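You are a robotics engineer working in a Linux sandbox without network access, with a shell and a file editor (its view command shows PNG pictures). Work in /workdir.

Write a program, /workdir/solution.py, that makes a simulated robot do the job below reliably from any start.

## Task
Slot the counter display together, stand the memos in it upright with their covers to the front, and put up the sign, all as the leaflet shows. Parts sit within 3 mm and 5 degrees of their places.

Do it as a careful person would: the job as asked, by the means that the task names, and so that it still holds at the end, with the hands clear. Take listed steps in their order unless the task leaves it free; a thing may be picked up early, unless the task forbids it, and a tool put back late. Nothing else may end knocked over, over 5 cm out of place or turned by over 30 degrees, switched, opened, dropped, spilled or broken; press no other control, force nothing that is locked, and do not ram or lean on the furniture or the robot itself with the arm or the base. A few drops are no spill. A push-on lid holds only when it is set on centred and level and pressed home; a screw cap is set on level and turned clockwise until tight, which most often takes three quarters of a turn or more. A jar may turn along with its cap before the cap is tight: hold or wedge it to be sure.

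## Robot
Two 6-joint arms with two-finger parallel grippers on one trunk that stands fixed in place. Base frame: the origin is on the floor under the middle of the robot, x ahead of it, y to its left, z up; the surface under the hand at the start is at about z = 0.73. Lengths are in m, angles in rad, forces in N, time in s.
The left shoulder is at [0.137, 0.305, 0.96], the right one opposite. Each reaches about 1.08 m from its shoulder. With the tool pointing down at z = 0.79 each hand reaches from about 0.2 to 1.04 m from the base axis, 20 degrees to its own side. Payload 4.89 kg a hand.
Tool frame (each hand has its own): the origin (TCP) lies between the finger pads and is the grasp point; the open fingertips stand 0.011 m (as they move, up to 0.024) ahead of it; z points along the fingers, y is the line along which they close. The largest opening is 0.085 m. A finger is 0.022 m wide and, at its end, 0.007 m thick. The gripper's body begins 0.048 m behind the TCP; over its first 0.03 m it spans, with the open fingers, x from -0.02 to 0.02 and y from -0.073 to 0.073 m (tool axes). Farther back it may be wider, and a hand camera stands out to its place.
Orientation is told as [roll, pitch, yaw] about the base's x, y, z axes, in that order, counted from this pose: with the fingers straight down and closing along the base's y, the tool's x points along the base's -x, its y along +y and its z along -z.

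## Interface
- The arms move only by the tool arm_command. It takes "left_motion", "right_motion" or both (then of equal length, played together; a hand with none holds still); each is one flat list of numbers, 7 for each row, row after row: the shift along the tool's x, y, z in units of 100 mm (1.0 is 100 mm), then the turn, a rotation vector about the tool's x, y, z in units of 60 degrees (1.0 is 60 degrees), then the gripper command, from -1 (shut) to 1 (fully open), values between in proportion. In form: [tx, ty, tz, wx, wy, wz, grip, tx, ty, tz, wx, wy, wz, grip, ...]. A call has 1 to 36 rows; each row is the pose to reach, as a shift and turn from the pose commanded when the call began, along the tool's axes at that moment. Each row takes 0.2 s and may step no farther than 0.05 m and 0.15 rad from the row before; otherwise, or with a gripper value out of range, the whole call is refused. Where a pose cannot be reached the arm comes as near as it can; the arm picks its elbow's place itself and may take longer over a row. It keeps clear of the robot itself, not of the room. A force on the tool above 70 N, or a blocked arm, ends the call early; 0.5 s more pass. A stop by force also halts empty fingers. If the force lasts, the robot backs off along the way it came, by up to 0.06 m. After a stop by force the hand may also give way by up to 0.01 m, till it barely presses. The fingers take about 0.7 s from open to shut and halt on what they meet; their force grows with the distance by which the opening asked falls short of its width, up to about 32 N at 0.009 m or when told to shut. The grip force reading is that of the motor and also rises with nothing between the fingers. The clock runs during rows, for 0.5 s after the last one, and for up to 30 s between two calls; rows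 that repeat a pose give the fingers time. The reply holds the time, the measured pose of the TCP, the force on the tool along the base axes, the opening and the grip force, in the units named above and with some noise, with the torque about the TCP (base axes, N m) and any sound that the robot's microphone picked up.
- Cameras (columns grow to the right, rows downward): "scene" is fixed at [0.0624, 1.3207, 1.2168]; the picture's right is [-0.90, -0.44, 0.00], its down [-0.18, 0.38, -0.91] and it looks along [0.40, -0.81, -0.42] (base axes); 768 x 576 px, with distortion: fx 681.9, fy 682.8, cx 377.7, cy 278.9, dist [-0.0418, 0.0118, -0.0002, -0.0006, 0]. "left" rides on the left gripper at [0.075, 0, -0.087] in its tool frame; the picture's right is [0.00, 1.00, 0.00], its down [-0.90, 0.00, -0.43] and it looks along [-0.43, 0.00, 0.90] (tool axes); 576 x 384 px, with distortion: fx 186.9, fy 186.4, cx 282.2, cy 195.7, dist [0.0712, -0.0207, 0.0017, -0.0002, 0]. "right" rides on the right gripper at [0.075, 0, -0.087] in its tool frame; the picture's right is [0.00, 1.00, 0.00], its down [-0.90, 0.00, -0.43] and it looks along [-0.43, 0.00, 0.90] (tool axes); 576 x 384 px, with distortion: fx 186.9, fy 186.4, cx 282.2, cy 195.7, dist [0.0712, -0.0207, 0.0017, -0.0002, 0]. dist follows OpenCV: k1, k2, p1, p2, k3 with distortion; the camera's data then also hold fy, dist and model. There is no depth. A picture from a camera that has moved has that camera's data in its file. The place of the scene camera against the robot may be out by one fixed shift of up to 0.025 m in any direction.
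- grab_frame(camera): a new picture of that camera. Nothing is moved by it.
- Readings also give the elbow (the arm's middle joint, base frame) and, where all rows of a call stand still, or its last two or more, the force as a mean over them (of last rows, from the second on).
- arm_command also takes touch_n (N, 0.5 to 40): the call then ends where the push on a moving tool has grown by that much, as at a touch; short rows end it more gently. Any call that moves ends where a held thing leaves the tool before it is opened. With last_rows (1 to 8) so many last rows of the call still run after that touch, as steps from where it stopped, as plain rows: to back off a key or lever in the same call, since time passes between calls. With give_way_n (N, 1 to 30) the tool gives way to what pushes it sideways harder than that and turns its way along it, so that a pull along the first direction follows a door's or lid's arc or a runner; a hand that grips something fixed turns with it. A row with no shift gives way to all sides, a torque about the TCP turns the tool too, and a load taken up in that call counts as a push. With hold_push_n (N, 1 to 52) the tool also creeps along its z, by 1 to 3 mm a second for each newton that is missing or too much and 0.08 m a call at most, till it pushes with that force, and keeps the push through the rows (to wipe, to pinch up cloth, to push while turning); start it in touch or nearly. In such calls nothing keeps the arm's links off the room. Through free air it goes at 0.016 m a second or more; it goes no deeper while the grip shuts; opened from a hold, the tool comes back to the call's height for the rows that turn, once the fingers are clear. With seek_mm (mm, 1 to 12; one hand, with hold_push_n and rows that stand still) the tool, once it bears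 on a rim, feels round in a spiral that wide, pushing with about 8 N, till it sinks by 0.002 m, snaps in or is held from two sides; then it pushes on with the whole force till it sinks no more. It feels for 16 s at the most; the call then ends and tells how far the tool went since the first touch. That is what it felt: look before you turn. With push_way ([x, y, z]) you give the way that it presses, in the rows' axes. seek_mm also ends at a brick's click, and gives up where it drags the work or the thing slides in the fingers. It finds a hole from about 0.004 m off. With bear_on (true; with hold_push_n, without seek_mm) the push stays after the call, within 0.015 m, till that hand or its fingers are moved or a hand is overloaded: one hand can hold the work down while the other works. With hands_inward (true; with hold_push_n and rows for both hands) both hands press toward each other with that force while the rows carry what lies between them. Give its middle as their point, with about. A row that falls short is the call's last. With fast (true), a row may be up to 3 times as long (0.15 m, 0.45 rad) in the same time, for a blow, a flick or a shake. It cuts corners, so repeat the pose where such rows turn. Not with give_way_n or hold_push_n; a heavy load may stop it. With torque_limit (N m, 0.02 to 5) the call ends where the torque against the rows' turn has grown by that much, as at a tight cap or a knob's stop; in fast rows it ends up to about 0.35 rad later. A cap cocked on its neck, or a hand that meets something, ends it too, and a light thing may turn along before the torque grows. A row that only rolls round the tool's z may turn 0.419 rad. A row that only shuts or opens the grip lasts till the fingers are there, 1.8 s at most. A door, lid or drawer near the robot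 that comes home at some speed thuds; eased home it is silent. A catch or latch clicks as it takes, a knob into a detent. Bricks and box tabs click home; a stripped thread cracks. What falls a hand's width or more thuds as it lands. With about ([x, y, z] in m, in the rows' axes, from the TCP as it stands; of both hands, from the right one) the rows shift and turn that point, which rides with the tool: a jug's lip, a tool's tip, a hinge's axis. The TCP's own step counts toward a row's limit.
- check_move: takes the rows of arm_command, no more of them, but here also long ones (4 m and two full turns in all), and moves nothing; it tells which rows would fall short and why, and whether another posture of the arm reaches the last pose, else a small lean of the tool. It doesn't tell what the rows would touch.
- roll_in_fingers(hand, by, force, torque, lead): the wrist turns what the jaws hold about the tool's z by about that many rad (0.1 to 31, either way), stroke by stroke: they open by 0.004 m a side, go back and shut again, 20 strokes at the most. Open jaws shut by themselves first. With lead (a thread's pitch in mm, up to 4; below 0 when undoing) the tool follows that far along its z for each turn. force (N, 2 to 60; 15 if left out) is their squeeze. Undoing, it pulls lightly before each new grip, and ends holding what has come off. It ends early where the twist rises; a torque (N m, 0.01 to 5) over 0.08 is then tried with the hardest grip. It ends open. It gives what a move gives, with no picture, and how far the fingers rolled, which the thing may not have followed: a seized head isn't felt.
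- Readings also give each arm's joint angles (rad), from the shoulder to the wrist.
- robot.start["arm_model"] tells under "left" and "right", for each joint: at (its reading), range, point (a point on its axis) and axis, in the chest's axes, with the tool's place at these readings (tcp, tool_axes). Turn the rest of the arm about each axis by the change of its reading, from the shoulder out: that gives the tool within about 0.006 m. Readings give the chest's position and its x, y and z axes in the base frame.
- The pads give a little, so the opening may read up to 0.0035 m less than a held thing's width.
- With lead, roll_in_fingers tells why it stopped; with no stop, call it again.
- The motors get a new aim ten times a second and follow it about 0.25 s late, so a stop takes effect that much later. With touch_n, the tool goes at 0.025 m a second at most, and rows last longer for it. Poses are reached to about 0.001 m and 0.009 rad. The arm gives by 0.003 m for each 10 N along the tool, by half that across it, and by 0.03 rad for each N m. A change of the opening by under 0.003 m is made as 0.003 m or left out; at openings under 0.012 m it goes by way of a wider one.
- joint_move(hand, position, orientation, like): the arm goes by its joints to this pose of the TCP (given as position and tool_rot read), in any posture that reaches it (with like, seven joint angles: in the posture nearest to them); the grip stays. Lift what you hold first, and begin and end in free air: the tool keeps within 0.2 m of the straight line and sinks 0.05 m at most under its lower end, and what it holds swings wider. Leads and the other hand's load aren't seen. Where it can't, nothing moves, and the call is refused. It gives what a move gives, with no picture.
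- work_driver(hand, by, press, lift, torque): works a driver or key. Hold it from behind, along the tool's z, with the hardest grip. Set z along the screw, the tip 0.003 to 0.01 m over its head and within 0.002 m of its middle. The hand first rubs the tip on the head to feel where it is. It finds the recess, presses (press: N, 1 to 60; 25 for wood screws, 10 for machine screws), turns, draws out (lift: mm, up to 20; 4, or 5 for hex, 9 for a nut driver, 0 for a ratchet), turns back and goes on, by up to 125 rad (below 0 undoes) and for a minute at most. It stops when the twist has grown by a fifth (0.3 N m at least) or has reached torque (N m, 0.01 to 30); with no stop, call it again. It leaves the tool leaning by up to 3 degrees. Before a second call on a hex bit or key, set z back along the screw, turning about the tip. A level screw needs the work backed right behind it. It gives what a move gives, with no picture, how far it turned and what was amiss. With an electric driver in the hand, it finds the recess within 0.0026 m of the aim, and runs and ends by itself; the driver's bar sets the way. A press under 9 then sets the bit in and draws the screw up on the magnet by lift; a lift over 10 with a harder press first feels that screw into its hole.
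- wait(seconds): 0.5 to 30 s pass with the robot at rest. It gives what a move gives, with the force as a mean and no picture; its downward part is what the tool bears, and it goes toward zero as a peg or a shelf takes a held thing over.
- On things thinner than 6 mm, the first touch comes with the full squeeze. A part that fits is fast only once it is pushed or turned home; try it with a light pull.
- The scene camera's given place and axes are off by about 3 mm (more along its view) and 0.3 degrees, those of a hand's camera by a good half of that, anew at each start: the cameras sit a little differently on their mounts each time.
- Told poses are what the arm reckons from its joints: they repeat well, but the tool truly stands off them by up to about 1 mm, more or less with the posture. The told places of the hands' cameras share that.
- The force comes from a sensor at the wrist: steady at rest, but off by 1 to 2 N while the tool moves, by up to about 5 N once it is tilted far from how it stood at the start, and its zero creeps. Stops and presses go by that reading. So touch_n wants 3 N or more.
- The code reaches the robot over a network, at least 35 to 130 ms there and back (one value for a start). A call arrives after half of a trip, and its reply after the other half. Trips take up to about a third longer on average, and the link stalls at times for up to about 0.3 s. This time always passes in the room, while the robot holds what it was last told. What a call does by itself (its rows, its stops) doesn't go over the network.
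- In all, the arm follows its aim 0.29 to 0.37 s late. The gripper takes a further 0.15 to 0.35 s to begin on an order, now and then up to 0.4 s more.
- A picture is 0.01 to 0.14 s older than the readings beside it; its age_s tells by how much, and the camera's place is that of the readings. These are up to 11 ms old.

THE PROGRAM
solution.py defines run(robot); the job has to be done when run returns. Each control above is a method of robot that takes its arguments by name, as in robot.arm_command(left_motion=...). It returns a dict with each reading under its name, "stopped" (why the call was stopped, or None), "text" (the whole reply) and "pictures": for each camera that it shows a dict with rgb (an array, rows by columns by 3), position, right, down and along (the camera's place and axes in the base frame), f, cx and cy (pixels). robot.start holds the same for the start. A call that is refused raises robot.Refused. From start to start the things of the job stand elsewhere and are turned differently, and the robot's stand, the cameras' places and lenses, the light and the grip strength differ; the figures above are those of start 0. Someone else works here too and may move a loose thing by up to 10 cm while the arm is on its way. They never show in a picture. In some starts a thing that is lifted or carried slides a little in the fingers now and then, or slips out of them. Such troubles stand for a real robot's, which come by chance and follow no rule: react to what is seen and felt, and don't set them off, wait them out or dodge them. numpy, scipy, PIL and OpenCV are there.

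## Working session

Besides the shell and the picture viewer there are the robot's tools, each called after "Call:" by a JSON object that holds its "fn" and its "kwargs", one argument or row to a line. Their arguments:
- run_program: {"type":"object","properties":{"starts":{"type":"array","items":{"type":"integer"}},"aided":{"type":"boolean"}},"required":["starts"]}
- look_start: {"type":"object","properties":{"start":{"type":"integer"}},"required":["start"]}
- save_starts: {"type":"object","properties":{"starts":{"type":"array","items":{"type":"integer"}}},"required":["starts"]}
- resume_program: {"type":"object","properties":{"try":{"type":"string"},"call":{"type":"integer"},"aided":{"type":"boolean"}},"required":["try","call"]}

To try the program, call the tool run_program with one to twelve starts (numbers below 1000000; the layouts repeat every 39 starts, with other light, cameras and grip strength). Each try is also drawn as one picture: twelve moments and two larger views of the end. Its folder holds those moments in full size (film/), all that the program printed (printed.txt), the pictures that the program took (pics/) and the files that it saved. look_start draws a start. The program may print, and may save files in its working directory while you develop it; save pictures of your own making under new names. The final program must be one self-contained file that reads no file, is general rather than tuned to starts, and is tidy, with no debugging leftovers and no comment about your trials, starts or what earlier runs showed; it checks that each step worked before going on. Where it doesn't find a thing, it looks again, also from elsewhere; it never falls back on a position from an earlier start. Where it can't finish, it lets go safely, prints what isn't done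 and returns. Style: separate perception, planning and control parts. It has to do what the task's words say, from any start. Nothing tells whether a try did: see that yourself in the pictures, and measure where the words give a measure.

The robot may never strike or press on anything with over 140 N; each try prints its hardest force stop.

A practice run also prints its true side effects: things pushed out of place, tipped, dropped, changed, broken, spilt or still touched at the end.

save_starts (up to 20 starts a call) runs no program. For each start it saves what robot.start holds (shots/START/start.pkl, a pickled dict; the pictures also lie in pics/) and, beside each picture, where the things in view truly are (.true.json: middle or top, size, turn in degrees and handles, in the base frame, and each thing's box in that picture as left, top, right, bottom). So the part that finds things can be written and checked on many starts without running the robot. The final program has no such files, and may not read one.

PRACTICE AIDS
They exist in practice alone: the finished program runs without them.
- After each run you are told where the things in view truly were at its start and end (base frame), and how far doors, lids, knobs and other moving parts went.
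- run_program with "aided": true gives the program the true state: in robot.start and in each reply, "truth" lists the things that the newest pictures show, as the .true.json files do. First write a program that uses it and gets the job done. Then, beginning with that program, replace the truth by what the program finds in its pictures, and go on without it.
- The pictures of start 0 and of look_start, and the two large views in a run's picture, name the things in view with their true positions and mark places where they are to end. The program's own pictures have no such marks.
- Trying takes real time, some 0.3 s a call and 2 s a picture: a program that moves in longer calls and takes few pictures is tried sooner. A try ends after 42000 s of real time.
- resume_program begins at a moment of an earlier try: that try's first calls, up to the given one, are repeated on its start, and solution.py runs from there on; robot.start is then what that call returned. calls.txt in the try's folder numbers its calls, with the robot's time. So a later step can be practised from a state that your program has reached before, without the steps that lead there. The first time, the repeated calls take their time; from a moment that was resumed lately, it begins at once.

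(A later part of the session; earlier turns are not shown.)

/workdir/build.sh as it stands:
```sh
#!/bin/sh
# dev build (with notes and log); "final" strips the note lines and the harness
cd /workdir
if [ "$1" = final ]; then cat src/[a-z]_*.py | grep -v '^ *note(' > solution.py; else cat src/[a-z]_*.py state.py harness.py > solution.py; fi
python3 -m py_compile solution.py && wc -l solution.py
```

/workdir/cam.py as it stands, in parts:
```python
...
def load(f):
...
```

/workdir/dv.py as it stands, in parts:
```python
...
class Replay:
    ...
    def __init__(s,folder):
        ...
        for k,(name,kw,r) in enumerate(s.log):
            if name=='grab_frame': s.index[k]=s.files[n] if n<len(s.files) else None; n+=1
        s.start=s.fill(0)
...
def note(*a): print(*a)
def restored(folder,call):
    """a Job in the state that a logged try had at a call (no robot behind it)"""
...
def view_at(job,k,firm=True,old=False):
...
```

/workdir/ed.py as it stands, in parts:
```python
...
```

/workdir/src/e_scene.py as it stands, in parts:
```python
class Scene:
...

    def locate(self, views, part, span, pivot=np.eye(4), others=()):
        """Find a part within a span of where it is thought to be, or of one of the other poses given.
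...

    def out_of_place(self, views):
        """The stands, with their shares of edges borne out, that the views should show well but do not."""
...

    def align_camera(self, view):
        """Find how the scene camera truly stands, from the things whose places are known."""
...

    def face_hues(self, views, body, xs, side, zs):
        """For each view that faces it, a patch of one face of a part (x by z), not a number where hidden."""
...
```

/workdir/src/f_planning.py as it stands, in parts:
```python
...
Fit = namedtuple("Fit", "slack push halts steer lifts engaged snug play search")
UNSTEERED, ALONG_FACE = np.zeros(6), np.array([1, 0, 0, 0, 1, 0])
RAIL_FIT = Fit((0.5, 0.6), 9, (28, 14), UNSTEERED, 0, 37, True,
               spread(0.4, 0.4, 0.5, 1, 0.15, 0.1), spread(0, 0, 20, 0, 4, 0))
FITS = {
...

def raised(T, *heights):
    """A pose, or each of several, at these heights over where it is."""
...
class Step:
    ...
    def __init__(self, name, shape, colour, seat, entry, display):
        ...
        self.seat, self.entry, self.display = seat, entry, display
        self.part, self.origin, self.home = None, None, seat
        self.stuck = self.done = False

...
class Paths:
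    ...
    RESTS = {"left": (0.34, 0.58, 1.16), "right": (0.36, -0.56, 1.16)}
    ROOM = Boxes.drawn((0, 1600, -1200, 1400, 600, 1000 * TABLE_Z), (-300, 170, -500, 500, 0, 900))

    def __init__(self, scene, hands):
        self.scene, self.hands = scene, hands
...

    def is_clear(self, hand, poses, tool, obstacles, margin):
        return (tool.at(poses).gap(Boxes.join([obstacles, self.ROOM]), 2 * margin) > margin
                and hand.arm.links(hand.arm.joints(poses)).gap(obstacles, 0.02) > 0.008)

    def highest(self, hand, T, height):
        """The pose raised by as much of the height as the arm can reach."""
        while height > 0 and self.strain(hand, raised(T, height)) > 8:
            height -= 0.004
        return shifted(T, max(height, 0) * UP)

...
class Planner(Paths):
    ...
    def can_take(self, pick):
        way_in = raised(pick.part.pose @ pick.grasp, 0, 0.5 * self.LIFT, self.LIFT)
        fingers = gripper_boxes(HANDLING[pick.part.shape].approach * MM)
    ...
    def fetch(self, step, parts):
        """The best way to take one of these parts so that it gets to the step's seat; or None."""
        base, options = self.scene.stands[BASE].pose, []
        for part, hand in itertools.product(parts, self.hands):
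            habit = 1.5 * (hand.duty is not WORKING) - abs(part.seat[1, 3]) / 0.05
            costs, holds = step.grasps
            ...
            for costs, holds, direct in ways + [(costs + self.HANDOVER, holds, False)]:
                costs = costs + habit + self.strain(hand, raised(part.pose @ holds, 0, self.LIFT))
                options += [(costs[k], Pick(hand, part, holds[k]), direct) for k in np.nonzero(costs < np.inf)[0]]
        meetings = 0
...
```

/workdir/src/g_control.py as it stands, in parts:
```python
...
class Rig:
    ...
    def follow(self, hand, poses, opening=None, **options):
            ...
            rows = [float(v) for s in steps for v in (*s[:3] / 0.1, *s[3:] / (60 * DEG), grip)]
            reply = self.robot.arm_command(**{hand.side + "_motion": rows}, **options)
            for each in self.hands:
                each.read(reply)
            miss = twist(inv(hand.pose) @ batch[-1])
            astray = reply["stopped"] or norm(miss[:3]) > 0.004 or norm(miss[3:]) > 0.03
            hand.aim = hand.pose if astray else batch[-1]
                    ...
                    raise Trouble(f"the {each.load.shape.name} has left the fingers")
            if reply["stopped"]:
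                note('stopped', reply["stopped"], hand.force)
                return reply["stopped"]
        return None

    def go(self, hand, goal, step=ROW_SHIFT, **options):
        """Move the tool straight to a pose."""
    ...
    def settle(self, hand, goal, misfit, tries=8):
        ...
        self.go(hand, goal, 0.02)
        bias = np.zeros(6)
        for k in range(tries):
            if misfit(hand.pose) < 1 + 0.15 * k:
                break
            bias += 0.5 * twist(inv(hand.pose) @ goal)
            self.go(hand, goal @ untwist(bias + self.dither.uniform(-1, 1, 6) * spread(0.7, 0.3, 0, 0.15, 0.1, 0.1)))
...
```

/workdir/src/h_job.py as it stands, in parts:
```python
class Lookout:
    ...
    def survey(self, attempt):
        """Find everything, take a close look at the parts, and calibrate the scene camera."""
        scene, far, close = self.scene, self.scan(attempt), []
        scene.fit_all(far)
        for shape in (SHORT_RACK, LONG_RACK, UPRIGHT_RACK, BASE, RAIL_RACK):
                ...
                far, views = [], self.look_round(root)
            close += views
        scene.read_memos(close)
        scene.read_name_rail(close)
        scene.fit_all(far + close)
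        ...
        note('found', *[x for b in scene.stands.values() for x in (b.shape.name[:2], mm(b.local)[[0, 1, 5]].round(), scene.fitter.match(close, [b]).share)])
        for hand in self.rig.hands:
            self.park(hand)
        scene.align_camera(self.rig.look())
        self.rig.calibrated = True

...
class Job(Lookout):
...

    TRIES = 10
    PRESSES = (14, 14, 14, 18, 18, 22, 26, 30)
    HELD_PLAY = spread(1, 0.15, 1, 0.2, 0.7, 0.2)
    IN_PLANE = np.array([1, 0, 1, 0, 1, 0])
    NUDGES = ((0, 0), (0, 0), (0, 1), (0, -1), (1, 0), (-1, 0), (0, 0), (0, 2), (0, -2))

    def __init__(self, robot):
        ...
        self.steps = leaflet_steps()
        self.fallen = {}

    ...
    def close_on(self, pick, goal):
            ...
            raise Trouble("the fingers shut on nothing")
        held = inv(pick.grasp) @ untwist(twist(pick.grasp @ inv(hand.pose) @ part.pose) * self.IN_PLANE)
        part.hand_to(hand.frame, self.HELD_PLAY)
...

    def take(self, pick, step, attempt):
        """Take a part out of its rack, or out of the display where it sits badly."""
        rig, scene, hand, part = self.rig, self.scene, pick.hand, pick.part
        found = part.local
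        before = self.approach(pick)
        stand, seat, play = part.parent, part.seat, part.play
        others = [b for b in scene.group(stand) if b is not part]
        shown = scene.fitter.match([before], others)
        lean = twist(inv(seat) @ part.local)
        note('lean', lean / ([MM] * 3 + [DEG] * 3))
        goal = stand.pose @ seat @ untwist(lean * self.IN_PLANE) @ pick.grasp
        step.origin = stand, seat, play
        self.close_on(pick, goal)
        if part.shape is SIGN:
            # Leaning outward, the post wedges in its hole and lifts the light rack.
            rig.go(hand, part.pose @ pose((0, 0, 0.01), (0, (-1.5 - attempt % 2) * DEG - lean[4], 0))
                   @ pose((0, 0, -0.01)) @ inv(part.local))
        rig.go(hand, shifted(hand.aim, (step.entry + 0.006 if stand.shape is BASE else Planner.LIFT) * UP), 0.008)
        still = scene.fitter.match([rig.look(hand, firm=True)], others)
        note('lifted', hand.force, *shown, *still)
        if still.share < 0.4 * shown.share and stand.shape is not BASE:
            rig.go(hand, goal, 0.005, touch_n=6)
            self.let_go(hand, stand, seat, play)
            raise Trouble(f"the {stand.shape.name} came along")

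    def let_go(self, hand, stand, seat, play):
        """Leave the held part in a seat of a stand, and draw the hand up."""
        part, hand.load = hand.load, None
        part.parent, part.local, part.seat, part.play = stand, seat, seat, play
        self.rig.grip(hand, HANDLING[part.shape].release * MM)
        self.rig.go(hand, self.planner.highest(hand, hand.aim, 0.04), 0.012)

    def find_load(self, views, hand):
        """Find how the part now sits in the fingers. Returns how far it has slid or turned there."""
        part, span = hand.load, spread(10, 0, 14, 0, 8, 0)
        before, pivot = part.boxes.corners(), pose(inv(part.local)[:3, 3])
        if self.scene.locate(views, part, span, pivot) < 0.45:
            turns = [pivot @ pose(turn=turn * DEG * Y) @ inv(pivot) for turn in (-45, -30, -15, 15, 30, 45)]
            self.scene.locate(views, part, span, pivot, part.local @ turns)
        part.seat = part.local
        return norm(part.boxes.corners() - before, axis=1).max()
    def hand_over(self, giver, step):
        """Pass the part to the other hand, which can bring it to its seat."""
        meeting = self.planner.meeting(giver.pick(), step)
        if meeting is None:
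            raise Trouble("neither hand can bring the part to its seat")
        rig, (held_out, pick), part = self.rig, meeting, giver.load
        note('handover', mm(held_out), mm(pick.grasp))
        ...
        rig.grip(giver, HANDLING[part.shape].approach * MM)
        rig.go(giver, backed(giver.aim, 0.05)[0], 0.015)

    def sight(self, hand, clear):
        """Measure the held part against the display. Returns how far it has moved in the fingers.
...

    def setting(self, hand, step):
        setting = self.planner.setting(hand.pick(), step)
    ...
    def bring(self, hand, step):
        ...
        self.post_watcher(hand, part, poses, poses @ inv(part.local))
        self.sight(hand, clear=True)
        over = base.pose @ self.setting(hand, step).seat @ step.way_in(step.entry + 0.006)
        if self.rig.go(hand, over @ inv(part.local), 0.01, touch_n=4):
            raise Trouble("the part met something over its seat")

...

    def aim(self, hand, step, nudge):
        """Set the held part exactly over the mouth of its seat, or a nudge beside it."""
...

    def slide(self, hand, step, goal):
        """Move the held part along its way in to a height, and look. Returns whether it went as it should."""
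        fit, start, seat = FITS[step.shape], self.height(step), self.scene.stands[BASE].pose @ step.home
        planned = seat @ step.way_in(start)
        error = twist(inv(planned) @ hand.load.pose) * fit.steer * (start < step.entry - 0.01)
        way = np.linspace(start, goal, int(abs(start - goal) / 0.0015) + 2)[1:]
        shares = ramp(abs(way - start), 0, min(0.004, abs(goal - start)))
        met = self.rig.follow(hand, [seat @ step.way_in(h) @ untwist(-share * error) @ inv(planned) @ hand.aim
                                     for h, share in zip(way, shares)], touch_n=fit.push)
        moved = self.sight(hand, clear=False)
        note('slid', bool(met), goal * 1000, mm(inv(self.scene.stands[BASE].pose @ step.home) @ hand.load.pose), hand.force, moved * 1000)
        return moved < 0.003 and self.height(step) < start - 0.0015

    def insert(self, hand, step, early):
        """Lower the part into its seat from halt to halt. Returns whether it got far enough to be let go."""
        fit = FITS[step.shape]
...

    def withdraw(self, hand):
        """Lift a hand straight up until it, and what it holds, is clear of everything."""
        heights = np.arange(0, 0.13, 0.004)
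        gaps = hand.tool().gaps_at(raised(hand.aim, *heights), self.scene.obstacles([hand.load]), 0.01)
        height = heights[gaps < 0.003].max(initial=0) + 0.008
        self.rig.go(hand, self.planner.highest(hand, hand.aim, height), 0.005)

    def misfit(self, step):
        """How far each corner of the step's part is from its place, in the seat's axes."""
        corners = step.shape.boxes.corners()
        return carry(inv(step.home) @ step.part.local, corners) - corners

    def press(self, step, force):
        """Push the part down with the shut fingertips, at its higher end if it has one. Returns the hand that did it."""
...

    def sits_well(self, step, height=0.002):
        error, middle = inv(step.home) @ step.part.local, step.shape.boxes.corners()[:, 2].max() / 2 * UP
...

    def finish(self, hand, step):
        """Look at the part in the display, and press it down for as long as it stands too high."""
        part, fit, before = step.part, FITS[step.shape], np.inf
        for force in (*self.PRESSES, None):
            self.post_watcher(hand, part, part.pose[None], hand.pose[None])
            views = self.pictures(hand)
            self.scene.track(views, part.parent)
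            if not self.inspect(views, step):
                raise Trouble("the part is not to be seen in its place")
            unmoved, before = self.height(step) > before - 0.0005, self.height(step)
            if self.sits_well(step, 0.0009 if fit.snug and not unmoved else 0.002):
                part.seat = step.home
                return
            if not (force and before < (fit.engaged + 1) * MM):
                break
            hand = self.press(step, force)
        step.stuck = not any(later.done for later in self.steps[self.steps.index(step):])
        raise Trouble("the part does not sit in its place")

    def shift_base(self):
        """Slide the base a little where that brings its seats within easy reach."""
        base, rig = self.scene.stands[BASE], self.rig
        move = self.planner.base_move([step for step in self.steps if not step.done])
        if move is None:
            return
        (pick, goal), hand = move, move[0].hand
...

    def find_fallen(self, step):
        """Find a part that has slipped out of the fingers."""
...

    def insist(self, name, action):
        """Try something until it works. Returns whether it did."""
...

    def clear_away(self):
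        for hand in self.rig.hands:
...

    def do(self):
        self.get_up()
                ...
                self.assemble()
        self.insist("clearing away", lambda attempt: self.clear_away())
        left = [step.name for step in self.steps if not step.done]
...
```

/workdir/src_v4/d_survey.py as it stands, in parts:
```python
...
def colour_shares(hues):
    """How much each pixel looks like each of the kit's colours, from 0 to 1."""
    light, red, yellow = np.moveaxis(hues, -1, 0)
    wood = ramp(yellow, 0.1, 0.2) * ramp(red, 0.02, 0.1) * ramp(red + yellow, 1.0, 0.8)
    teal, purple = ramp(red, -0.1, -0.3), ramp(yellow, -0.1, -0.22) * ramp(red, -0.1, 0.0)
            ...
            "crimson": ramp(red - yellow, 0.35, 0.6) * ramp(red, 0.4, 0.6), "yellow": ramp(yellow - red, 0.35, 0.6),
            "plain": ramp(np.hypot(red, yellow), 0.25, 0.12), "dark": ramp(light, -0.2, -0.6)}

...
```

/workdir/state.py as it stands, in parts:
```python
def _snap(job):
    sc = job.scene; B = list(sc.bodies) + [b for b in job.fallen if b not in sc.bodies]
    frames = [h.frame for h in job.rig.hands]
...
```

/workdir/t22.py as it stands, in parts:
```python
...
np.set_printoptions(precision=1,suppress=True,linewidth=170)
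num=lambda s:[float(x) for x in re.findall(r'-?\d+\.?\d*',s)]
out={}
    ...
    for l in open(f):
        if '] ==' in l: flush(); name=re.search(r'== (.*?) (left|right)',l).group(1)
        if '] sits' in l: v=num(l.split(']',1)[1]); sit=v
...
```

```bash
cd /workdir && cat > t26.py <<'E'
from dv import *
res=[]
MASTS={x:Boxes.drawn((x-20,x+20,-20,20,900,1800)) for x in (-120,-80,-40,0,40)}
for f in sorted(glob.glob('runs/01[56]_*/log.pkl')):
    log=pickle.load(open(f,'rb')); H={s:Hand(s,log[0][2]) for s in ('left','right')}
    for k,(name,kw,r) in enumerate(log):
        if name!='arm_command': continue
        s=[a for a in kw if a.endswith('motion')][0][:-7]; h=H[s]; R=np.reshape(kw[s+'_motion'],(-1,7))
        short=any('out of reach' in a for a in r)
        if len(R)>5 and not r['stopped'] or short:
            P=np.array([h.pose@untwist(np.r_[x[:3]*.1,x[3:6]*60*DEG]) for x in R])
            if short: h.read(r); P=h.pose[None]
            q=h.arm.joints(P); ok=~np.isnan(q).any(1); P,q=P[ok],q[ok]
            if len(P):
                L=h.arm.links(q); own=Boxes(inv(P)[:,None]@L.frames.reshape(-1,6,4,4)[:,:4],L.halves.reshape(-1,6,3)[:,:4])
                res.append((f[5:17],k,short,own.gap(gripper_boxes(h.opening)),*[L.gap(m,.2) for m in MASTS.values()]))
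        for x in H.values(): x.read(r)
print(len(res))
for c in range(3,9):
    print(c,[(r[0][-3:],r[1],'SHORT' if r[2] else '',round(r[c]*1000)) for r in sorted(res,key=lambda r:r[c])[:9]])
E
python3 t26.py
```

```text
3498
3 [('202', 462, '', -11), ('202', 461, '', -9), ('196', 373, 'SHORT', 0), ('157', 615, '', 0), ('219', 233, '', 2), ('163', 380, '', 3), ('207', 305, '', 4), ('207', 348, '', 4), ('156', 28, '', 5)]
4 [('212', 58, 'SHORT', -12), ('212', 109, '', -2), ('212', 26, '', 7), ('168', 26, '', 11), ('215', 132, 'SHORT', 24), ('156', 789, '', 36), ('156', 778, '', 51), ('215', 130, '', 61), ('206', 803, '', 66)]
5 [('212', 58, 'SHORT', -39), ('212', 109, '', 8), ('215', 132, 'SHORT', 12), ('156', 789, '', 30), ('215', 130, '', 30), ('212', 26, '', 30), ('168', 26, '', 34), ('156', 778, '', 51), ('158', 1847, '', 56)]
6 [('212', 58, 'SHORT', -21), ('215', 132, 'SHORT', -1), ('215', 130, '', 18), ('212', 109, '', 34), ('156', 789, '', 34), ('199', 837, '', 46), ('199', 840, '', 47), ('212', 26, '', 54), ('158', 1847, '', 56)]
7 [('215', 132, 'SHORT', -26), ('215', 130, '', 5), ('212', 58, 'SHORT', 9), ('202', 20, '', 28), ('199', 837, '', 28), ('199', 840, '', 29), ('229', 20, '', 37), ('202', 22, '', 38), ('158', 1006, '', 40)]
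8 [('215', 132, 'SHORT', -51), ('215', 130, '', -14), ('229', 20, '', 3), ('158', 1006, '', 5), ('158', 1759, '', 6), ('158', 1093, '', 6), ('158', 898, '', 6), ('158', 1419, '', 6), ('158', 1845, '', 6)]
```

```bash
cd /workdir && rm -rf src_v5 && cp -r src src_v5
python3 - <<'E'
from ed import *
# leaflet cue
sub('d_survey','''"plain": ramp(np.hypot(red, yellow), 0.25, 0.12), "dark": ramp(light, -0.2, -0.6)}''','''"plain": ramp(np.hypot(red, yellow), 0.25, 0.12), "dark": np.clip((round_about - light) / 0.2, -1, 1)}''')
sub('d_survey','''    """How much each pixel looks like each of the kit's colours, from 0 to 1."""
    light, red, yellow = np.moveaxis(hues, -1, 0)
''','''    """How much each pixel looks like each of the kit's colours, up to 1. Dark means darker than what is round it."""
    light, red, yellow = np.moveaxis(hues, -1, 0)
    round_about = cv2.GaussianBlur(hues, (0, 0), 8)[..., 0]
''')
# control
sub('g_control','''            reply = self.robot.arm_command(**{hand.side + "_motion": rows}, **options)
''','''            try:
                reply = self.robot.arm_command(**{hand.side + "_motion": rows}, **options)
            except self.robot.Refused as refusal:
                raise Trouble(f"a move was refused ({refusal})") from None
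''')
sub('g_control','''            if reply["stopped"]:
                note('stopped', reply["stopped"], hand.force)
                return reply["stopped"]
''','''            if reply["stopped"]:
                note('stopped', reply["stopped"], hand.force)
                return reply["stopped"]
            if astray and any("out of reach" in name for name in reply):
                raise Trouble("the arm has fallen short of its aim")
''')
sub('g_control','''        bias = np.zeros(6)
''','''        bias, most = np.zeros(6), spread(2, 2, 2, 0.7, 0.7, 0.7)
''')
sub('g_control','''bias += 0.5 * twist(inv(hand.pose) @ goal)''','''bias = np.clip(bias + 0.5 * twist(inv(hand.pose) @ goal), -most, most)''')
# planning
sub('f_planning','''    ROOM = Boxes.drawn((0, 1600, -1200, 1400, 600, 1000 * TABLE_Z), (-300, 170, -500, 500, 0, 900))
''','''    ROOM = Boxes.drawn((0, 1600, -1200, 1400, 600, 1000 * TABLE_Z), (-300, 170, -500, 500, 0, 900))
    MAST = Boxes.drawn((-90, -10, -25, 25, 900, 1800))
''')
cut('f_planning','    def is_clear(self','    def highest','''    def is_clear(self, hand, poses, tool, obstacles, margin):
        """Whether, at these poses, tool and arm keep off the obstacles and the robot, and off each other."""
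        links, into_tool = hand.arm.links(hand.arm.joints(poses)), inv(poses).reshape(-1, 1, 4, 4)
        own_arm = Boxes(into_tool @ links.frames.reshape(-1, 6, 4, 4)[:, :4], links.halves.reshape(-1, 6, 3)[:, :4])
        return (tool.at(poses).gap(Boxes.join([obstacles, self.ROOM]), 2 * margin) > margin
                and links.gap(Boxes.join([obstacles, self.MAST]), 0.02) > 0.008
                and own_arm.gap(tool, 0.02) > min(0.003 + 2 * margin, 0.012))

''')
sub('f_planning','''def raised(T, *heights):''','''def squared(part):
    """A part's pose as the fingers will have it: they square it up to its seat, except within its own plane."""
    lean = twist(inv(part.seat) @ part.local)
    return part.parent.pose @ part.seat @ untwist(lean * IN_PLANE) if part.parent else part.pose


def raised(T, *heights):''')
sub('f_planning','''UNSTEERED, ALONG_FACE = np.zeros(6), np.array([1, 0, 0, 0, 1, 0])''','''UNSTEERED, ALONG_FACE, IN_PLANE = np.zeros(6), np.array([1, 0, 0, 0, 1, 0]), np.array([1, 0, 1, 0, 1, 0])''')
sub('f_planning','''spread(0.4, 0.4, 0.5, 1, 0.15, 0.1), spread(0, 0, 20, 0, 4, 0))''','''spread(0.3, 0.2, 0.5, 0.2, 0.15, 0.05), spread(0, 0, 20, 0, 4, 0))''')
sub('f_planning','''way_in = raised(pick.part.pose @ pick.grasp, 0,''','''way_in = raised(squared(pick.part) @ pick.grasp, 0,''')
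sub('f_planning','''                costs = costs + habit + self.strain(hand, raised(part.pose @ holds, 0, self.LIFT))
''','''                costs = costs + habit + self.strain(hand, raised(squared(part) @ holds, 0, self.LIFT))
                costs += 1.5 * sum(norm(holds - pick.grasp, axis=(1, 2)) < 0.3 for pick in step.picks if pick.hand is hand)
''')
sub('f_planning','''        """The best way to take one of these parts so that it gets to the step's seat; or None."""''','''        """The best way to take one of these parts so that it gets to the step's seat; or None.

        Grasps like those already tried for this step count as worse.
        """''')
sub('f_planning','''        self.part, self.origin, self.home = None, None, seat
''','''        self.part, self.origin, self.home, self.picks = None, None, seat, []
''')
# scene
cut('e_scene','    def locate(self','    def out_of_place','''    def locate(self, views, part, span, pivot=np.eye(4), others=(), floor=-np.inf):
        """Find a part within a span of where it is thought to be, or of one of the other poses given.

        It is moved far only if that fits better, and never under the floor, a height in its carrier's frame.
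        Returns the share of its edges that are borne out.
        """
        start, found = part.local, []
        for (k, part.local), searched in itertools.product(enumerate((start, *others)), (False, True)):
            if searched:
                self.fitter.search(views, [part], part, span, pivot)
            self.fitter.refine(views, [part], {part: part.play})
            sunk = ramp(floor - part.shape.boxes.at(part.local).corners()[:, 2].min(), 0.0015, 0.004)
            found.append((self.fitter.match(views, [part]).share - 0.04 * (searched + (k > 0)) - sunk, part.local))
        share, part.local = max(found, key=lambda entry: entry[0])
        note('locate', part.shape.name, *[s for s, T in found], mm(inv(start) @ part.local), *['%.2f/%d' % self.fitter.match([v], [part]) for v in views])
        return share

''')
cut('e_scene','    def align_camera(self','    def face_hues','''    def align_camera(self, views):
        """Find how the scene camera truly stands, from those of its views that the arms hide least."""
        views = sorted(views, key=lambda view: self.fitter.match([view], self.bodies).count)[-2:]
        mount = views[0].mount
        self.fitter.search(views, self.bodies, mount, spread(30, 30, 30))
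        self.fitter.refine(views, self.bodies, {mount: mount.play}, widths=(2, 1.5, 1, 0.7, 0.7))
        note('scene camera', mm(mount.local), *self.fitter.match(views, self.bodies))

''')
# job
sub('h_job','''        scene, far, close = self.scene, self.scan(attempt), []
''','''        scene, far, close, fixed = self.scene, self.scan(attempt), [], []
''')
sub('h_job','''            close += views
''','''            close += views
            fixed.append(self.rig.look())
''')
sub('h_job','''        for hand in self.rig.hands:
            self.park(hand)
        scene.align_camera(self.rig.look())
''','''        for hand in self.rig.hands:
            self.park(hand)
        scene.align_camera(fixed + [self.rig.look()])
''')
sub('h_job','''    IN_PLANE = np.array([1, 0, 1, 0, 1, 0])
''','')
sub('h_job','self.IN_PLANE','IN_PLANE',0)
E
grep -n "part.pose @ pick.grasp" src/h_job.py
```

```text
177:        self.travel(hand, self.planner.highest(hand, part.pose @ pick.grasp, 0.09))
181:        if self.rig.go(hand, shifted(part.pose @ pick.grasp, Planner.LIFT * UP), 0.02, touch_n=5):
238:        self.travel(pick.hand, backed(part.pose @ pick.grasp, 0.05)[0])
241:        rig.go(pick.hand, backed(part.pose @ pick.grasp, 0.035)[0])
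242:        self.close_on(pick, part.pose @ pick.grasp)
```

```bash
cd /workdir && python3 - <<'E'
from ed import *
sub('h_job','self.planner.highest(hand, part.pose @ pick.grasp, 0.09)','self.planner.highest(hand, squared(part) @ pick.grasp, 0.09)')
sub('h_job','shifted(part.pose @ pick.grasp, Planner.LIFT * UP)','shifted(squared(part) @ pick.grasp, Planner.LIFT * UP)')
cut('h_job','    def take(self','    def let_go','''    def take(self, pick, step, attempt):
        """Take a part out of its rack, or out of the display where it sits badly."""
        rig, scene, hand, part = self.rig, self.scene, pick.hand, pick.part
        before = self.approach(pick)
        step.origin = stand, seat, play = part.parent, part.seat, part.play
        others = [b for b in scene.group(stand) if b is not part]
        shown = scene.fitter.match([before], others)
        goal, lean = squared(part) @ pick.grasp, twist(inv(seat) @ part.local)[4]
        note('lean', mm(inv(seat) @ part.local))
        self.close_on(pick, goal)
        if part.shape is SIGN:
            # Leaning outward, the post wedges in its hole and lifts the light rack.
            rig.go(hand, part.pose @ pose((0, 0, 0.01), (0, (-1.5 - attempt % 2) * DEG - lean, 0))
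                   @ pose((0, 0, -0.01)) @ inv(part.local))
        lifted = shifted(hand.aim, (step.entry + 0.006 if stand.shape is BASE else Planner.LIFT) * UP)
        held_back = rig.go(hand, lifted, 0.008, touch_n=self.PULL)
        still = scene.fitter.match([rig.look(hand, firm=True)], others)
        note('lifted', hand.force, *shown, *still)
        if held_back or still.share < 0.4 * shown.share:
            rig.go(hand, goal, 0.005, touch_n=self.PULL + 3)
            self.let_go(hand, stand, seat, play)
            raise Trouble(f"the part holds fast in the {stand.shape.name}")

    def put_back(self, hand, step, attempt):
        """Return the held part to where it was taken from."""
        part, (stand, seat, play) = hand.load, step.origin
        self.travel(hand, self.planner.highest(hand, stand.pose @ seat @ inv(part.local), 0.09))
        poses = raised(stand.pose @ seat, 0.09, Planner.LIFT, 0)
        self.post_watcher(hand, part, poses, poses @ inv(part.local))
        self.sight(hand, stand, clear=True)
        self.rig.go(hand, shifted(stand.pose @ seat @ inv(part.local), (Planner.LIFT + 0.008) * UP), 0.01, touch_n=4)
        self.sight(hand, stand, clear=True)
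        self.aim(hand, stand.pose @ seat @ pose(Planner.LIFT * UP), self.NUDGES[attempt % len(self.NUDGES)])
        self.rig.lower(hand, Planner.LIFT, 6)
        self.sight(hand, stand, clear=False)
        if (inv(stand.pose @ seat) @ part.pose)[2, 3] > 0.006:
            raise Trouble("the part does not go back into its rack")
        self.let_go(hand, stand, seat, play)

''')
cut('h_job','    def sight(self','    def setting','''    def sight(self, hand, stand, clear):
        """Measure the held part against a stand. Returns how far it has moved in the fingers.

        Only while it is clear of everything is a stand searched for that is not where it was.
        """
        views = self.pictures(hand)
        if clear:
            self.confirm(views, stand)
            self.watch(views)
        else:
            self.scene.track(views, stand)
        moved = self.find_load(views, hand)
        self.scene.fit(views, self.scene.group(stand) + [hand.load])
        note('held', moved * 1000, mm(inv(hand.load.seat) @ hand.load.local))
        return moved

''')
sub('h_job','''        self.sight(hand, clear=True)
        over = base''','''        self.sight(hand, base, clear=True)
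        over = base''')
cut('h_job','    def aim(self','    def slide','''    def aim(self, hand, aimed, nudge):
        """Set the held part exactly at a pose over the mouth of a slot, or a nudge beside it."""
        part, slack = hand.load, np.array(FITS[hand.load.shape].slack) * MM
        points, aimed = part.shape.boxes.corners() * (1, 0, 0.5), aimed @ pose((*(1.5 * slack * nudge), 0))
        self.rig.settle(hand, aimed @ inv(part.local),
                        lambda tool: (abs(carry(inv(aimed) @ tool @ part.local, points) - points)[:, :2] / slack).max())
        note('aimed', nudge, mm(inv(aimed) @ part.pose))

''')
cut('h_job','    def slide(self','    def insert','''    def slide(self, hand, step, goal):
        """Move the held part along its way in to a height, and look. Returns whether it went as it should."""
        fit, start, base = FITS[step.shape], self.height(step), self.scene.stands[BASE]
        seat = base.pose @ step.home
        planned = seat @ step.way_in(start)
        error = twist(inv(planned) @ hand.load.pose) * fit.steer * (start < step.entry - 0.01)
        way = np.linspace(start, goal, int(abs(start - goal) / 0.0015) + 2)[1:]
        shares = ramp(abs(way - start), 0, min(0.004, abs(goal - start)))
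        self.rig.follow(hand, [seat @ step.way_in(h) @ untwist(-share * error) @ inv(planned) @ hand.aim
                               for h, share in zip(way, shares)], touch_n=fit.push if goal < start else self.PULL)
        moved = self.sight(hand, base, clear=False)
        note('slid', goal * 1000, mm(inv(base.pose @ step.home) @ hand.load.pose), hand.force, moved * 1000)
        return moved < 0.003 and self.height(step) < start - 0.0015

''')
cut('h_job','    def withdraw(self','    def misfit','''    def withdraw(self, hand):
        """Lift a hand straight up until it is clear of everything. A part that holds fast is left behind."""
        start, heights = hand.aim, np.arange(0, 0.13, 0.004)
        gaps = hand.tool().gaps_at(raised(start, *heights), self.scene.obstacles([hand.load]), 0.01)
        clear = self.planner.highest(hand, start, heights[gaps < 0.003].max(initial=0) + 0.008)
        if self.rig.go(hand, clear, 0.005, touch_n=self.PULL) and hand.load:
            self.rig.go(hand, start, 0.003, touch_n=self.PULL + 3)
            self.lose(hand.load)
            raise Trouble("the part holds fast")

''')
cut('h_job','    def press(self','    def sits_well','''    def press(self, step, force, avoid):
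        """Push the part down with the shut fingertips: a rail at its higher end, or else at the end to avoid not.

        Returns the hand that did it, the spot along the part, and how high the part was felt to stand there.
        """
        part, rig = step.part, self.rig
        slope = (inv(step.home) @ part.local)[2, 0]
        end = np.clip(slope / 0.012, -1, 1) if avoid is None else -np.copysign(1, avoid)
        x = {UPRIGHT: 0.019, RAIL: 0.09 * end, NAME_RAIL: 0.09 * end}.get(part.shape, 0)
        depth = np.clip(self.height(step) + slope * x, 0, 0.014)
        found = self.planner.pressing(part, x, depth)
        if found is None:
            raise Trouble("there is no room to press the part home")
        hand, tool = found
        hand.asked = 0
        (self.move if hand.duty is WORKING else self.travel)(hand, shifted(tool, 0.02 * UP))
        rig.settle(hand, shifted(tool, 0.008 * UP), lambda now: norm((now - tool)[:2, 3]) / 0.001)
        rig.lower(hand, 0.01 + depth + force * 0.0003, force)
        spot = (inv(part.pose) @ tool)[0, 3]
        felt = self.height(step) + slope * spot + (hand.pose - tool)[2, 3]
        note('pressed', hand.side, force, 'at', spot * 1000, 'felt', felt * 1000, hand.force)
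        rig.go(hand, self.planner.highest(hand, tool, 0.02), 0.015)
        return hand, spot, felt

    def inspect(self, views, step):
        """Find the step's part in the display, in or over its seat. Returns whether it is to be seen there."""
        part, span = step.part, FITS[step.shape].search
        part.local = step.home @ untwist(twist(inv(step.home) @ part.local) * (span > 0))
        share = self.scene.locate(views, part, span, pose(part.shape.boxes.corners().mean(0)),
                                  raised(step.home, 0, span[2]), step.home[2, 3])
        part.seat = part.local
        note('sits', part.shape.name, share, self.misfit(step).mean(0) * 1000, self.misfit(step)[:, 2].max() * 1000, mm(inv(step.home) @ part.local)[3:])
        return share > 0.33

''')
sub('h_job','''a rail at its higher end, or else at the end to avoid not.''','''a rail at its higher end, or across from a spot to avoid.''')
sub('h_job','def sits_well(self, step, height=0.002):','def sits_well(self, step, height):')
sub('h_job','''            self.sight(hand, clear=True)
            step.home, early = self.setting(hand, step)
            self.aim(hand, step, nudge)
''','''            self.sight(hand, base, clear=True)
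            step.home, early = self.setting(hand, step)
            self.aim(hand, base.pose @ step.home @ step.way_in(step.entry + 0.004), nudge)
''')
cut('h_job','    def finish(self','    def shift_base','''    def finish(self, hand, step):
        """Look at the part in the display, and press it down for as long as it stands too high.

        The more presses in a row have felt it to be down, the higher it may look in the pictures.
        """
        part, fit, down = step.part, FITS[step.shape], []
        for force in (*self.PRESSES, None):
            self.post_watcher(hand, part, part.pose[None], hand.pose[None])
            views = self.pictures(hand)
            self.scene.track(views, part.parent)
            if not self.inspect(views, step):
                self.lose(part)
                raise Trouble("the part is not to be seen in its place")
            allowed = (0.0009 if fit.snug else 0.002, 0.002, 0.0035, np.inf)[min(len(down), 3)]
            if self.sits_well(step, allowed if force else max(allowed, 0.003)):
                part.local, part.seat = step.home if fit.snug else part.local, step.home
                return
            if not force or self.height(step) > (fit.engaged + 1) * MM:
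                break
            hand, spot, felt = self.press(step, force, down[-1] if down else None)
            down = down + [spot] if abs(felt) < 0.002 else []
        step.stuck = not any(later.done for later in self.steps[self.steps.index(step):])
        raise Trouble("the part does not sit in its place")

''')
cut('h_job','    def find_fallen(self','    def insist','''    def lose(self, part):
        """Take note that a part has to be looked for."""
        note('DROP', part.shape.name, mm(part.pose))
        self.lost[part] = part.pose
        self.scene.bodies.remove(part)
        for hand in self.rig.hands:
            hand.load = None if hand.load is part else hand.load

    def find_lost(self, step):
        """Find the step's part where it may have dropped to: where it was taken from, or in the display."""
        part, base = step.part, self.scene.stands[BASE]
        places = [step.origin, (base, step.home, FITS[step.shape].play)]
        for stand, seat, play in sorted(places, key=lambda at: norm((at[0].pose @ at[1] - self.lost[part])[:2, 3])):
            views = self.look_round(stand) + [self.rig.look()]
            self.confirm(views, stand)
            part.parent, part.local, part.seat, part.play = stand, seat, seat, play
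            if (self.inspect(views, step) if stand is base else
                    self.scene.locate(views, part, spread(10, 0, 14, 0, 8, 0), floor=seat[2, 3]) > 0.36):
                self.scene.bodies.append(part)
                del self.lost[part]
                return
        raise Trouble("the part is not to be found")

    def fetch(self, step, attempt):
        """Take a part for the step."""
        kind = step.shape, step.colour
        parts = [step.part] if step.part else [b for b in self.scene.unused() if (b.shape, b.colour) == kind]
        pick, step.stuck = self.planner.fetch(step, parts), False
        if pick is None:
            raise Trouble("no hand can bring the part to its seat")
        note('==', step.name, pick.hand.side, mm(pick.grasp))
        step.part = pick.part
        step.picks.append(pick)
        self.take(pick, step, attempt)

    def carry_out(self, step, attempt):
        """Go on with a step from wherever it stands."""
        if step.part in self.lost:
            self.find_lost(step)
        placed = step.part and step.part.parent is self.scene.stands[BASE] and not step.stuck
        if self.holder() is None and not placed:
            self.fetch(step, attempt)
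        if self.holder() and self.planner.setting(self.holder().pick(), step) is None:
            if not self.hand_over(self.holder(), step):
                self.put_back(self.holder(), step, attempt)
                raise Trouble("the part has to be taken anew")
        hand = self.holder() or next((hand for hand in self.rig.hands if hand.duty is WORKING), self.rig.hands[0])
        if hand.load:
            self.set_in(hand, step, attempt)
        self.finish(hand, step)
        step.done = True

    def recover(self):
        """Take note of a part that has slipped out, and get the hands free of whatever they have run into."""
        for hand in self.rig.hands:
            if hand.load and hand.opening < THINNEST:
                self.lose(hand.load)
        for hand in self.rig.hands:
            if hand.duty is WORKING:
                if not hand.load:
                    self.rig.grip(hand, max(hand.asked, 0.016))
                self.withdraw(hand)

''')
sub('h_job','self.fallen = {}','self.lost = {}')
sub('h_job','''    TRIES = 10
''','''    TRIES = 10
    PULL = 7
''')
sub('h_job','''        """Pass the part to the other hand, which can bring it to its seat."""
        meeting = self.planner.meeting(giver.pick(), step)
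        if meeting is None:
            raise Trouble("neither hand can bring the part to its seat")
''','''        """Pass the part to the other hand, if that can then bring it to its seat. Returns whether it did."""
        meeting = self.planner.meeting(giver.pick(), step)
        if meeting is None:
            return False
''')
sub('h_job','''        rig.go(giver, backed(giver.aim, 0.05)[0], 0.015)
''','''        rig.go(giver, backed(giver.aim, 0.05)[0], 0.015)
        return True
''')
cut('h_job','    def clear_away(self','    def do(self','''    def clear_away(self, attempt):
        """Put back what is still in a hand, and take both hands to their rests."""
        if self.holder():
            self.put_back(self.holder(), next(step for step in self.steps if not step.done), attempt)
        for hand in self.rig.hands:
            self.park(hand)

''')
sub('h_job','lambda attempt: self.clear_away())','self.clear_away)')
s=open('state.py').read().replace('job.fallen','job.lost'); open('state.py','w').write(s)
E
./build.sh; cat t4.py | head -50
```

```text
2206 solution.py
"""offline planner test on all layouts"""
from dv import *
import time
LEAF={**pickle.load(open('leaf0.pkl','rb')),**pickle.load(open('leaf1.pkl','rb'))}
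def world(i):
    s=pickle.load(open(f'shots/{i}/start.pkl','rb')); rig=Rig(type('R',(),{'start':s})); S=Scene()
    for sh,T in truth_world(i).items():
        r=Body(sh,T); S.stands[sh]=r; S.bodies+=[r]+[Body(p,seat,r,RACK_PLAY[p]) for p,seat in RACK_SEATS.get(sh,[])]
    for b,c in zip([b for b in S.group(S.stands[LONG_RACK])+S.group(S.stands[SHORT_RACK]) if b.shape is MEMO],'teal purple purple orange purple teal orange orange teal'.split()): b.colour=c
    L=Body(LEAFLET,LEAF[i]); B=S.stands[BASE].pose[:3,3]; d=carry(inv(L.pose),B)
    if L.boxes.gap(S.obstacles())<0 or d[1]>-.03 or abs(d[0])>.25:
        yaw=(-90 if B[1]>.3 else -135)*DEG; L.local=standing(*B,yaw)@pose((.08,0,0))
        while L.boxes.gap(S.obstacles())<0.012: L.local=L.local@pose((0,.005,0))
    S.stands[LEAFLET]=L; S.bodies.append(L); return S,rig
if __name__=='__main__':
  note=lambda *a: None
  import dv; dv.note=note
  for i in map(int,sys.argv[1:]):
    S,rig=world(i); P=Planner(S,rig.hands); out=[]; t=time.time(); base=S.stands[BASE]; steps=leaflet_steps()
    def put(h,T): h.aim=h.frame.local=T
    def move(h,T,rest=False):
        o=P.other(h)
        if not rest and o.duty is not RESTING and not o.load: move(o,P.rest(o),True)
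        if P.route(h,T) is None: out.append('NOROUTE')
        put(h,T); h.duty=RESTING if rest else WORKING
    for h in rig.hands: put(h,P.rest(h))
    m=P.base_move(steps)
    if m: out.append('[%s%d %d %d %d]'%(m[0].hand.side[0],np.arccos(-m[0].grasp[2,2])/DEG,*mm(inv(base.pose)@m[1])[[0,1,5]])); base.local=m[1]
    for st in steps:
        parts=[b for b in S.unused() if b.shape is st.shape and b.colour==st.colour]
        p=P.fetch(st,parts)
        if not p: out.append('NOPLAN:'+st.name); parts[0].local=st.seat; parts[0].parent=base; continue
        h=p.hand; how=HANDLING[st.shape]; h.opening=h.asked=how.approach*MM
        G=p.part.pose@p.grasp; move(h,P.highest(h,G,.08)); put(h,G); p.part.hand_to(h.frame,None); h.load=p.part; h.opening=.006; h.asked=0
        put(h,shifted(G,.036*UP)); se=P.setting(p,st); tag=''
        def desc(p): x=carry(p.grasp,(0,0,.008))[0]*1000; tilt=np.arccos(-p.grasp[2,2])/DEG; return p.hand.side[0].upper()+('%.0f'%tilt if tilt>1 else '')+('@%d'%x if abs(x)>30 else '')
        if not se:
            T,q=P.meeting(p,st); move(h,T); tag=desc(p)+'>'; k=q.hand; k.opening=k.asked=how.approach*MM; move(k,backed(p.part.pose@q.grasp,.05)[0]); put(k,p.part.pose@q.grasp)
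            p.part.hand_to(k.frame,None); k.load,h.load=p.part,None; k.opening=.006; k.asked=0; h.opening=h.asked=how.approach*MM; put(h,backed(T,.05)[0]); p=q; h=k; se=P.setting(p,st)
        H=base.pose@se.seat@p.grasp
        seat=base.pose@se.seat; top=max(b.boxes.corners()[:,2].max() for b in S.group(base))
        move(h,P.highest(h,H,top+.025-seat[2,3])); o=P.other(h); o.asked=WIDEST
        poses=np.array([p.part.pose,*raised(seat,st.entry,0)]); r=P.watch_route(h,p.part,poses,poses@inv(p.part.local)); w='{-}'
        if r:
            put(o,o.arm.tool(r[-1])); o.duty=WATCHING; e=carry(inv(seat)@o.pose,CAMERA_PLACE)-p.part.shape.boxes.corners().mean(0)-st.entry*UP/2; w='{%d,%.1f}'%(norm(e)*100,abs(unit(e)[1]))
        put(h,H); p.part.hand_to(base,None); h.load=None; put(h,P.highest(h,H,.04)); h.opening=h.asked=how.release*MM
        if st.shape in (RAIL,NAME_RAIL):
            k,T=P.pressing(p.part,0,.01); w+='p%s%d'%(k.side[0]*(k is not h),(inv(seat)@T@(0,0,.024,1))[0]*1000); k.asked=0
            if k is h:
                if P.route(h,shifted(T,.025*UP)) is None: w+='NOROUTE'
```

```bash
cd /workdir && python3 - <<'E'
from ed import *
sub('h_job','''        step.origin = stand, seat, play = part.parent, part.seat, part.play
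''','''        stand, seat, play = part.parent, part.seat, part.play
        step.origin = step.origin or (stand, seat, play)
''')
sub('h_job','"""Return the held part to where it was taken from."""','"""Return the held part to its rack."""')
sub('h_job','where it may have dropped to: where it was taken from, or in the display.','where it may have dropped to: in its rack or in the display.')
E
cat > t27.py <<'E'
"""replay inspections"""
from dv import *
import dv,re
for f in sys.argv[1:]:
    L=open(f'runs/{f}/notes.txt').read().split('\n'); st=sorted(pickle.load(open(f'runs/{f}/states.pkl','rb'))); name=None; prev=None; print('==',f)
    for l in L:
        if '] == ' in l: name=re.search(r'== (.*?) (left|right)',l).group(1); prev=None; job=None; n=0
        if '] sits' in l and 'rail' in name:
            k=int(l[1:l.index(']')]); v=[float(x) for x in re.findall(r'-?\d+\.?\d*',l.split(']',1)[1])]; n+=1
            later=[s for s in st if s>=k]
            if not later or n>4: continue
            if job is None: job=restored(f,later[0]); step=next(s for s in job.steps if s.name==name); step.part.local=step.home@untwist(np.r_[0,0,v[3]/1000,0,v[6]*DEG,0])
            if step.part.parent is not job.scene.stands[BASE]: continue
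            ks=[k]
            while job.rig.robot.log[ks[0]-1][0]=='grab_frame': ks.insert(0,ks[0]-1)
            views=[view_at(job,j,firm=j==ks[0]) for j in ks]; out=[]; dv.note=lambda *a: out.append(a)
            job.scene.track(views,step.part.parent); job.inspect(views,step); s=out[-1]
            print(k,name,'old %.2f z%.1f max%.1f'%(v[0],v[3],v[4]),'| new %.2f'%s[2],s[3],'max%.1f'%s[4],s[5])
E
(python3 t27.py 016_start210 016_start212 016_start229 016_start207 > /tmp/a.txt 2>&1 &) ; timeout 560 python3 t4.py 1 7 12 15 17 34 0 20 2>&1 | cut -c1-420; cat /tmp/a.txt
```

```text
1 34s [r0 -36 26 -3] L{27,0.8} L{27,0.9} L4{27,0.9} L8{27,0.9} L4+2{37,0.5}p9 L12+2{35,0.8}p0 L20{34,0.7}p0 L24+10{34,0.7}p0 R{26,0.9} R{27,0.9} R16{21,0.9} R{26,0.9} R{27,0.9} R16{21,0.9} R{27,0.9} R{28,0.9} R12{28,0.9} L12{25,0.9}
7 27s L24{27,0.9} L16{28,0.9} R{27,0.8} R{27,0.9} L20+4{35,0.7}p0 L32+4{-}p9 L48{-}p9 L44@-109>R+12{20,0.9}p0 R20{26,0.9} R{27,0.9} R{27,0.9} R20{26,0.9} R4{27,0.9} R{27,0.9} R20{27,0.9} R4{28,0.9} R{28,0.8} R{28,0.9}
12 25s [r0 3 -41 22] L{26,0.9} L8{29,0.8} R{27,0.8} R{27,0.9} L20+4{35,0.9}p0 L20+4{26,0.8}p9 L28{26,0.9}p9 L24+10{26,0.9}p9 R{26,0.9} R{27,0.9} R{27,0.9} R{26,0.9} R{27,0.9} R{27,0.9} R8{21,0.9} NOROUTE R{28,0.9} R{28,0.9} R{28,0.8}
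15 34s [l0 -27 23 8] L{36,0.8} L{27,0.9} L4{35,0.9} L12{35,0.9} L16@-65+4{37,0.4}p9 L32+4{35,0.7}p0 L28@-65{34,0.7}p0 L20@-78+10{34,0.7}p0 R{26,0.9} R12{27,0.9} R32{21,0.9} R{26,0.9} R16{21,0.9} R36{21,0.9} R{27,0.9} R12{28,0.9} R32{22,0.8} L20+8{33,0.6}
17 26s [r8 -61 50 -59] L{27,0.9} L{27,0.9} R4{28,0.9} R20{28,0.9} L24+4{27,0.9}p9 L28+4{26,0.9}p9 L32{26,0.8}p9 L24+10{26,0.9}p9 L{27,0.8} R{27,0.8} R{27,0.8} R{26,0.9} R{27,0.8} R4{27,0.8} R{27,0.9} R{28,0.8} R4{27,0.7} R4{25,0.9}
34 25s L48{27,0.9} R{27,0.7} R{27,0.8} R{27,0.8} L20@-76>R12+2{27,0.9}p0 L24@-76+4{35,0.7}p8 L40{34,0.8}p8 L40+10{34,0.6}p8 R12{26,0.9} R{27,0.9} R{27,0.9} R12{26,0.9} R{27,0.9} R{27,0.9} R16{27,0.8} R{28,0.9} R{28,0.9} R{29,0.9}
0 15s L{35,0.9} L{35,0.9} L4{35,0.9} L4{35,0.9} L+2{36,0.6}p0 L+2{35,0.6}p0 L{34,0.7}p0 L+12{34,0.7}p0 L{35,0.6} L{36,0.6} L{35,0.5} L{26,0.8} L{36,0.6} L{27,0.5} L{27,0.8} L{36,0.6} L{28,0.5} L{35,0.3}
20 19s L12{27,0.9} L12{36,0.9} L12{28,0.9} L12{36,0.9} L+2{36,0.5}p0 L+2{34,0.5}p0 L{34,0.5}p0 L+12{34,0.5}p0 L{34,0.7} L{35,0.5} L{36,0.4} L{34,0.7} L{35,0.5} L{36,0.4} L{35,0.7} L{28,0.5} L{38,0.4} L{35,0.3}
== 016_start210
302 name rail old 0.63 z25.7 max30.2 | new 0.52 [ 0.16  1.01 20.94] max22.7 [ 0.69  0.68 -0.36]
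311 name rail old 0.57 z4.8 max7.9 | new 0.62 [-0.03 -0.13  4.92] max8.6 [-1.23  1.45 -0.12]
319 name rail old 0.60 z3.1 max4.1 | new 0.66 [-0.12  0.05  1.27] max2.1 [-0.72  0.31  0.07]
326 name rail old 0.59 z0.4 max0.4 | new 0.68 [-0.16  0.02  0.52] max0.5 [0.04 0.01 0.08]
359 rail 1 old 0.69 z30.6 max35.4 | new 0.65 [ 1.2   0.14 27.54] max32.0 [-0.4   1.75 -0.02]
366 rail 1 old 0.62 z16.4 max17.9 | new 0.63 [-0.37 -0.71 15.97] max17.2 [-3.15 -0.41 -0.07]
373 rail 1 old 0.66 z6.7 max12.6 | new 0.67 [ 0.34 -0.06  5.95] max11.1 [-2.81  2.    0.04]
380 rail 1 old 0.66 z1.8 max2.8 | new 0.66 [ 0.29 -0.01  1.26] max2.4 [-1.17  0.44 -0.05]
== 016_start212
386 name rail old 0.72 z33.6 max39.7 | new 0.62 [ 0.19  0.47 27.5 ] max32.7 [-0.28  2.07  0.07]
393 name rail old 0.64 z10.5 max16.0 | new 0.69 [ 0.13 -0.6  10.84] max16.3 [-3.66  2.11 -0.04]
400 name rail old 0.76 z-4.5 max-4.1 | new 0.64 [ 0.62 -0.04  0.21] max0.3 [-1.44 -0.02  0.01]
407 name rail old 0.77 z-5.0 max-4.6 | new 0.61 [-0.01 -0.47 -0.77] max-0.0 [-1.15 -0.27 -0.01]
== 016_start229
296 name rail old 0.80 z5.4 max10.8 | new 0.79 [ 0.26 -0.05  5.11] max10.1 [0.42 1.95 0.01]
303 name rail old 0.78 z0.2 max0.4 | new 0.76 [-0.13 -0.07  0.18] max0.4 [ 1.51 -0.08  0.04]
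344 rail 1 old 0.70 z1.9 max5.2 | new 0.70 [0.54 0.08 1.8 ] max3.5 [-0.02  0.69 -0.14]
351 rail 1 old 0.70 z-0.3 max1.6 | new 0.65 [-0.26  0.21  0.21] max0.9 [ 2.23  0.24 -0.11]
358 rail 1 old 0.69 z-0.6 max0.9 | new 0.63 [ 0.01  0.32 -0.14] max0.4 [ 2.14  0.18 -0.12]
397 rail 2 old 0.64 z1.8 max2.0 | new 0.63 [ 0.09 -0.46  1.23] max1.5 [-0.87 -0.08  0.01]
404 rail 2 old 0.59 z1.8 max2.4 | new 0.65 [0.05 0.08 0.59] max0.6 [ 0.33  0.01 -0.05]
411 rail 2 old 0.56 z2.1 max2.7 | new 0.63 [ 0.12 -0.09  0.69] max0.8 [ 1.09  0.02 -0.05]
418 rail 2 old 0.57 z2.2 max2.8 | new 0.64 [ 0.11 -0.17  0.59] max0.7 [ 1.66  0.02 -0.06]
463 rail 3 old 0.66 z5.3 max9.3 | new 0.68 [ 0.23 -0.79  4.08] max6.9 [-2.68  1.09 -0.02]
470 rail 3 old 0.61 z1.2 max1.4 | new 0.61 [-0.07  0.16  1.43] max2.1 [-2.22  0.23 -0.15]
477 rail 3 old 0.66 z1.4 max2.0 | new 0.67 [ 0.03 -0.51  1.04] max1.5 [-3.03  0.15 -0.13]
484 rail 3 old 0.66 z1.4 max2.0 | new 0.69 [ 0.09 -0.65  1.05] max1.5 [-3.05  0.13 -0.12]
== 016_start207
276 name rail old 0.67 z25.3 max32.3 | new 0.72 [ 1.07 -0.49 24.07] max30.9 [-0.24  2.69 -0.54]
283 name rail old 0.66 z4.2 max8.1 | new 0.66 [ 0.25 -0.34  4.22] max8.1 [-0.13  1.55  0.04]
290 name rail old 0.67 z0.5 max0.5 | new 0.67 [0.21 0.03 0.43] max0.6 [ 0.42  0.06 -0.07]
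333 rail 1 old 0.57 z4.5 max9.2 | new 0.57 [ 0.54 -0.01  4.27] max8.5 [-0.02  1.66  0.01]
340 rail 1 old 0.63 z1.3 max1.8 | new 0.62 [-0.09 -0.17  0.76] max1.3 [-2.17 -0.17  0.01]
347 rail 1 old 0.64 z1.5 max1.8 | new 0.65 [-0.56 -0.2   1.42] max1.9 [-2.41 -0.14 -0.06]
386 rail 2 old 0.58 z10.3 max17.4 | new 0.54 [0.51 0.08 9.5 ] max15.1 [-0.98  2.19 -0.12]
393 rail 2 old 0.49 z1.7 max2.2 | new 0.49 [ 0.2  -0.16  0.2 ] max0.5 [-1.8  -0.09 -0.09]
400 rail 2 old 0.57 z0.8 max2.3 | new 0.58 [ 0.27 -0.19  0.61] max2.1 [-2.33 -0.54 -0.11]
407 rail 2 old 0.57 z0.6 max2.2 | new 0.57 [ 0.19 -0.43  0.61] max2.0 [-2.19 -0.53 -0.12]
```

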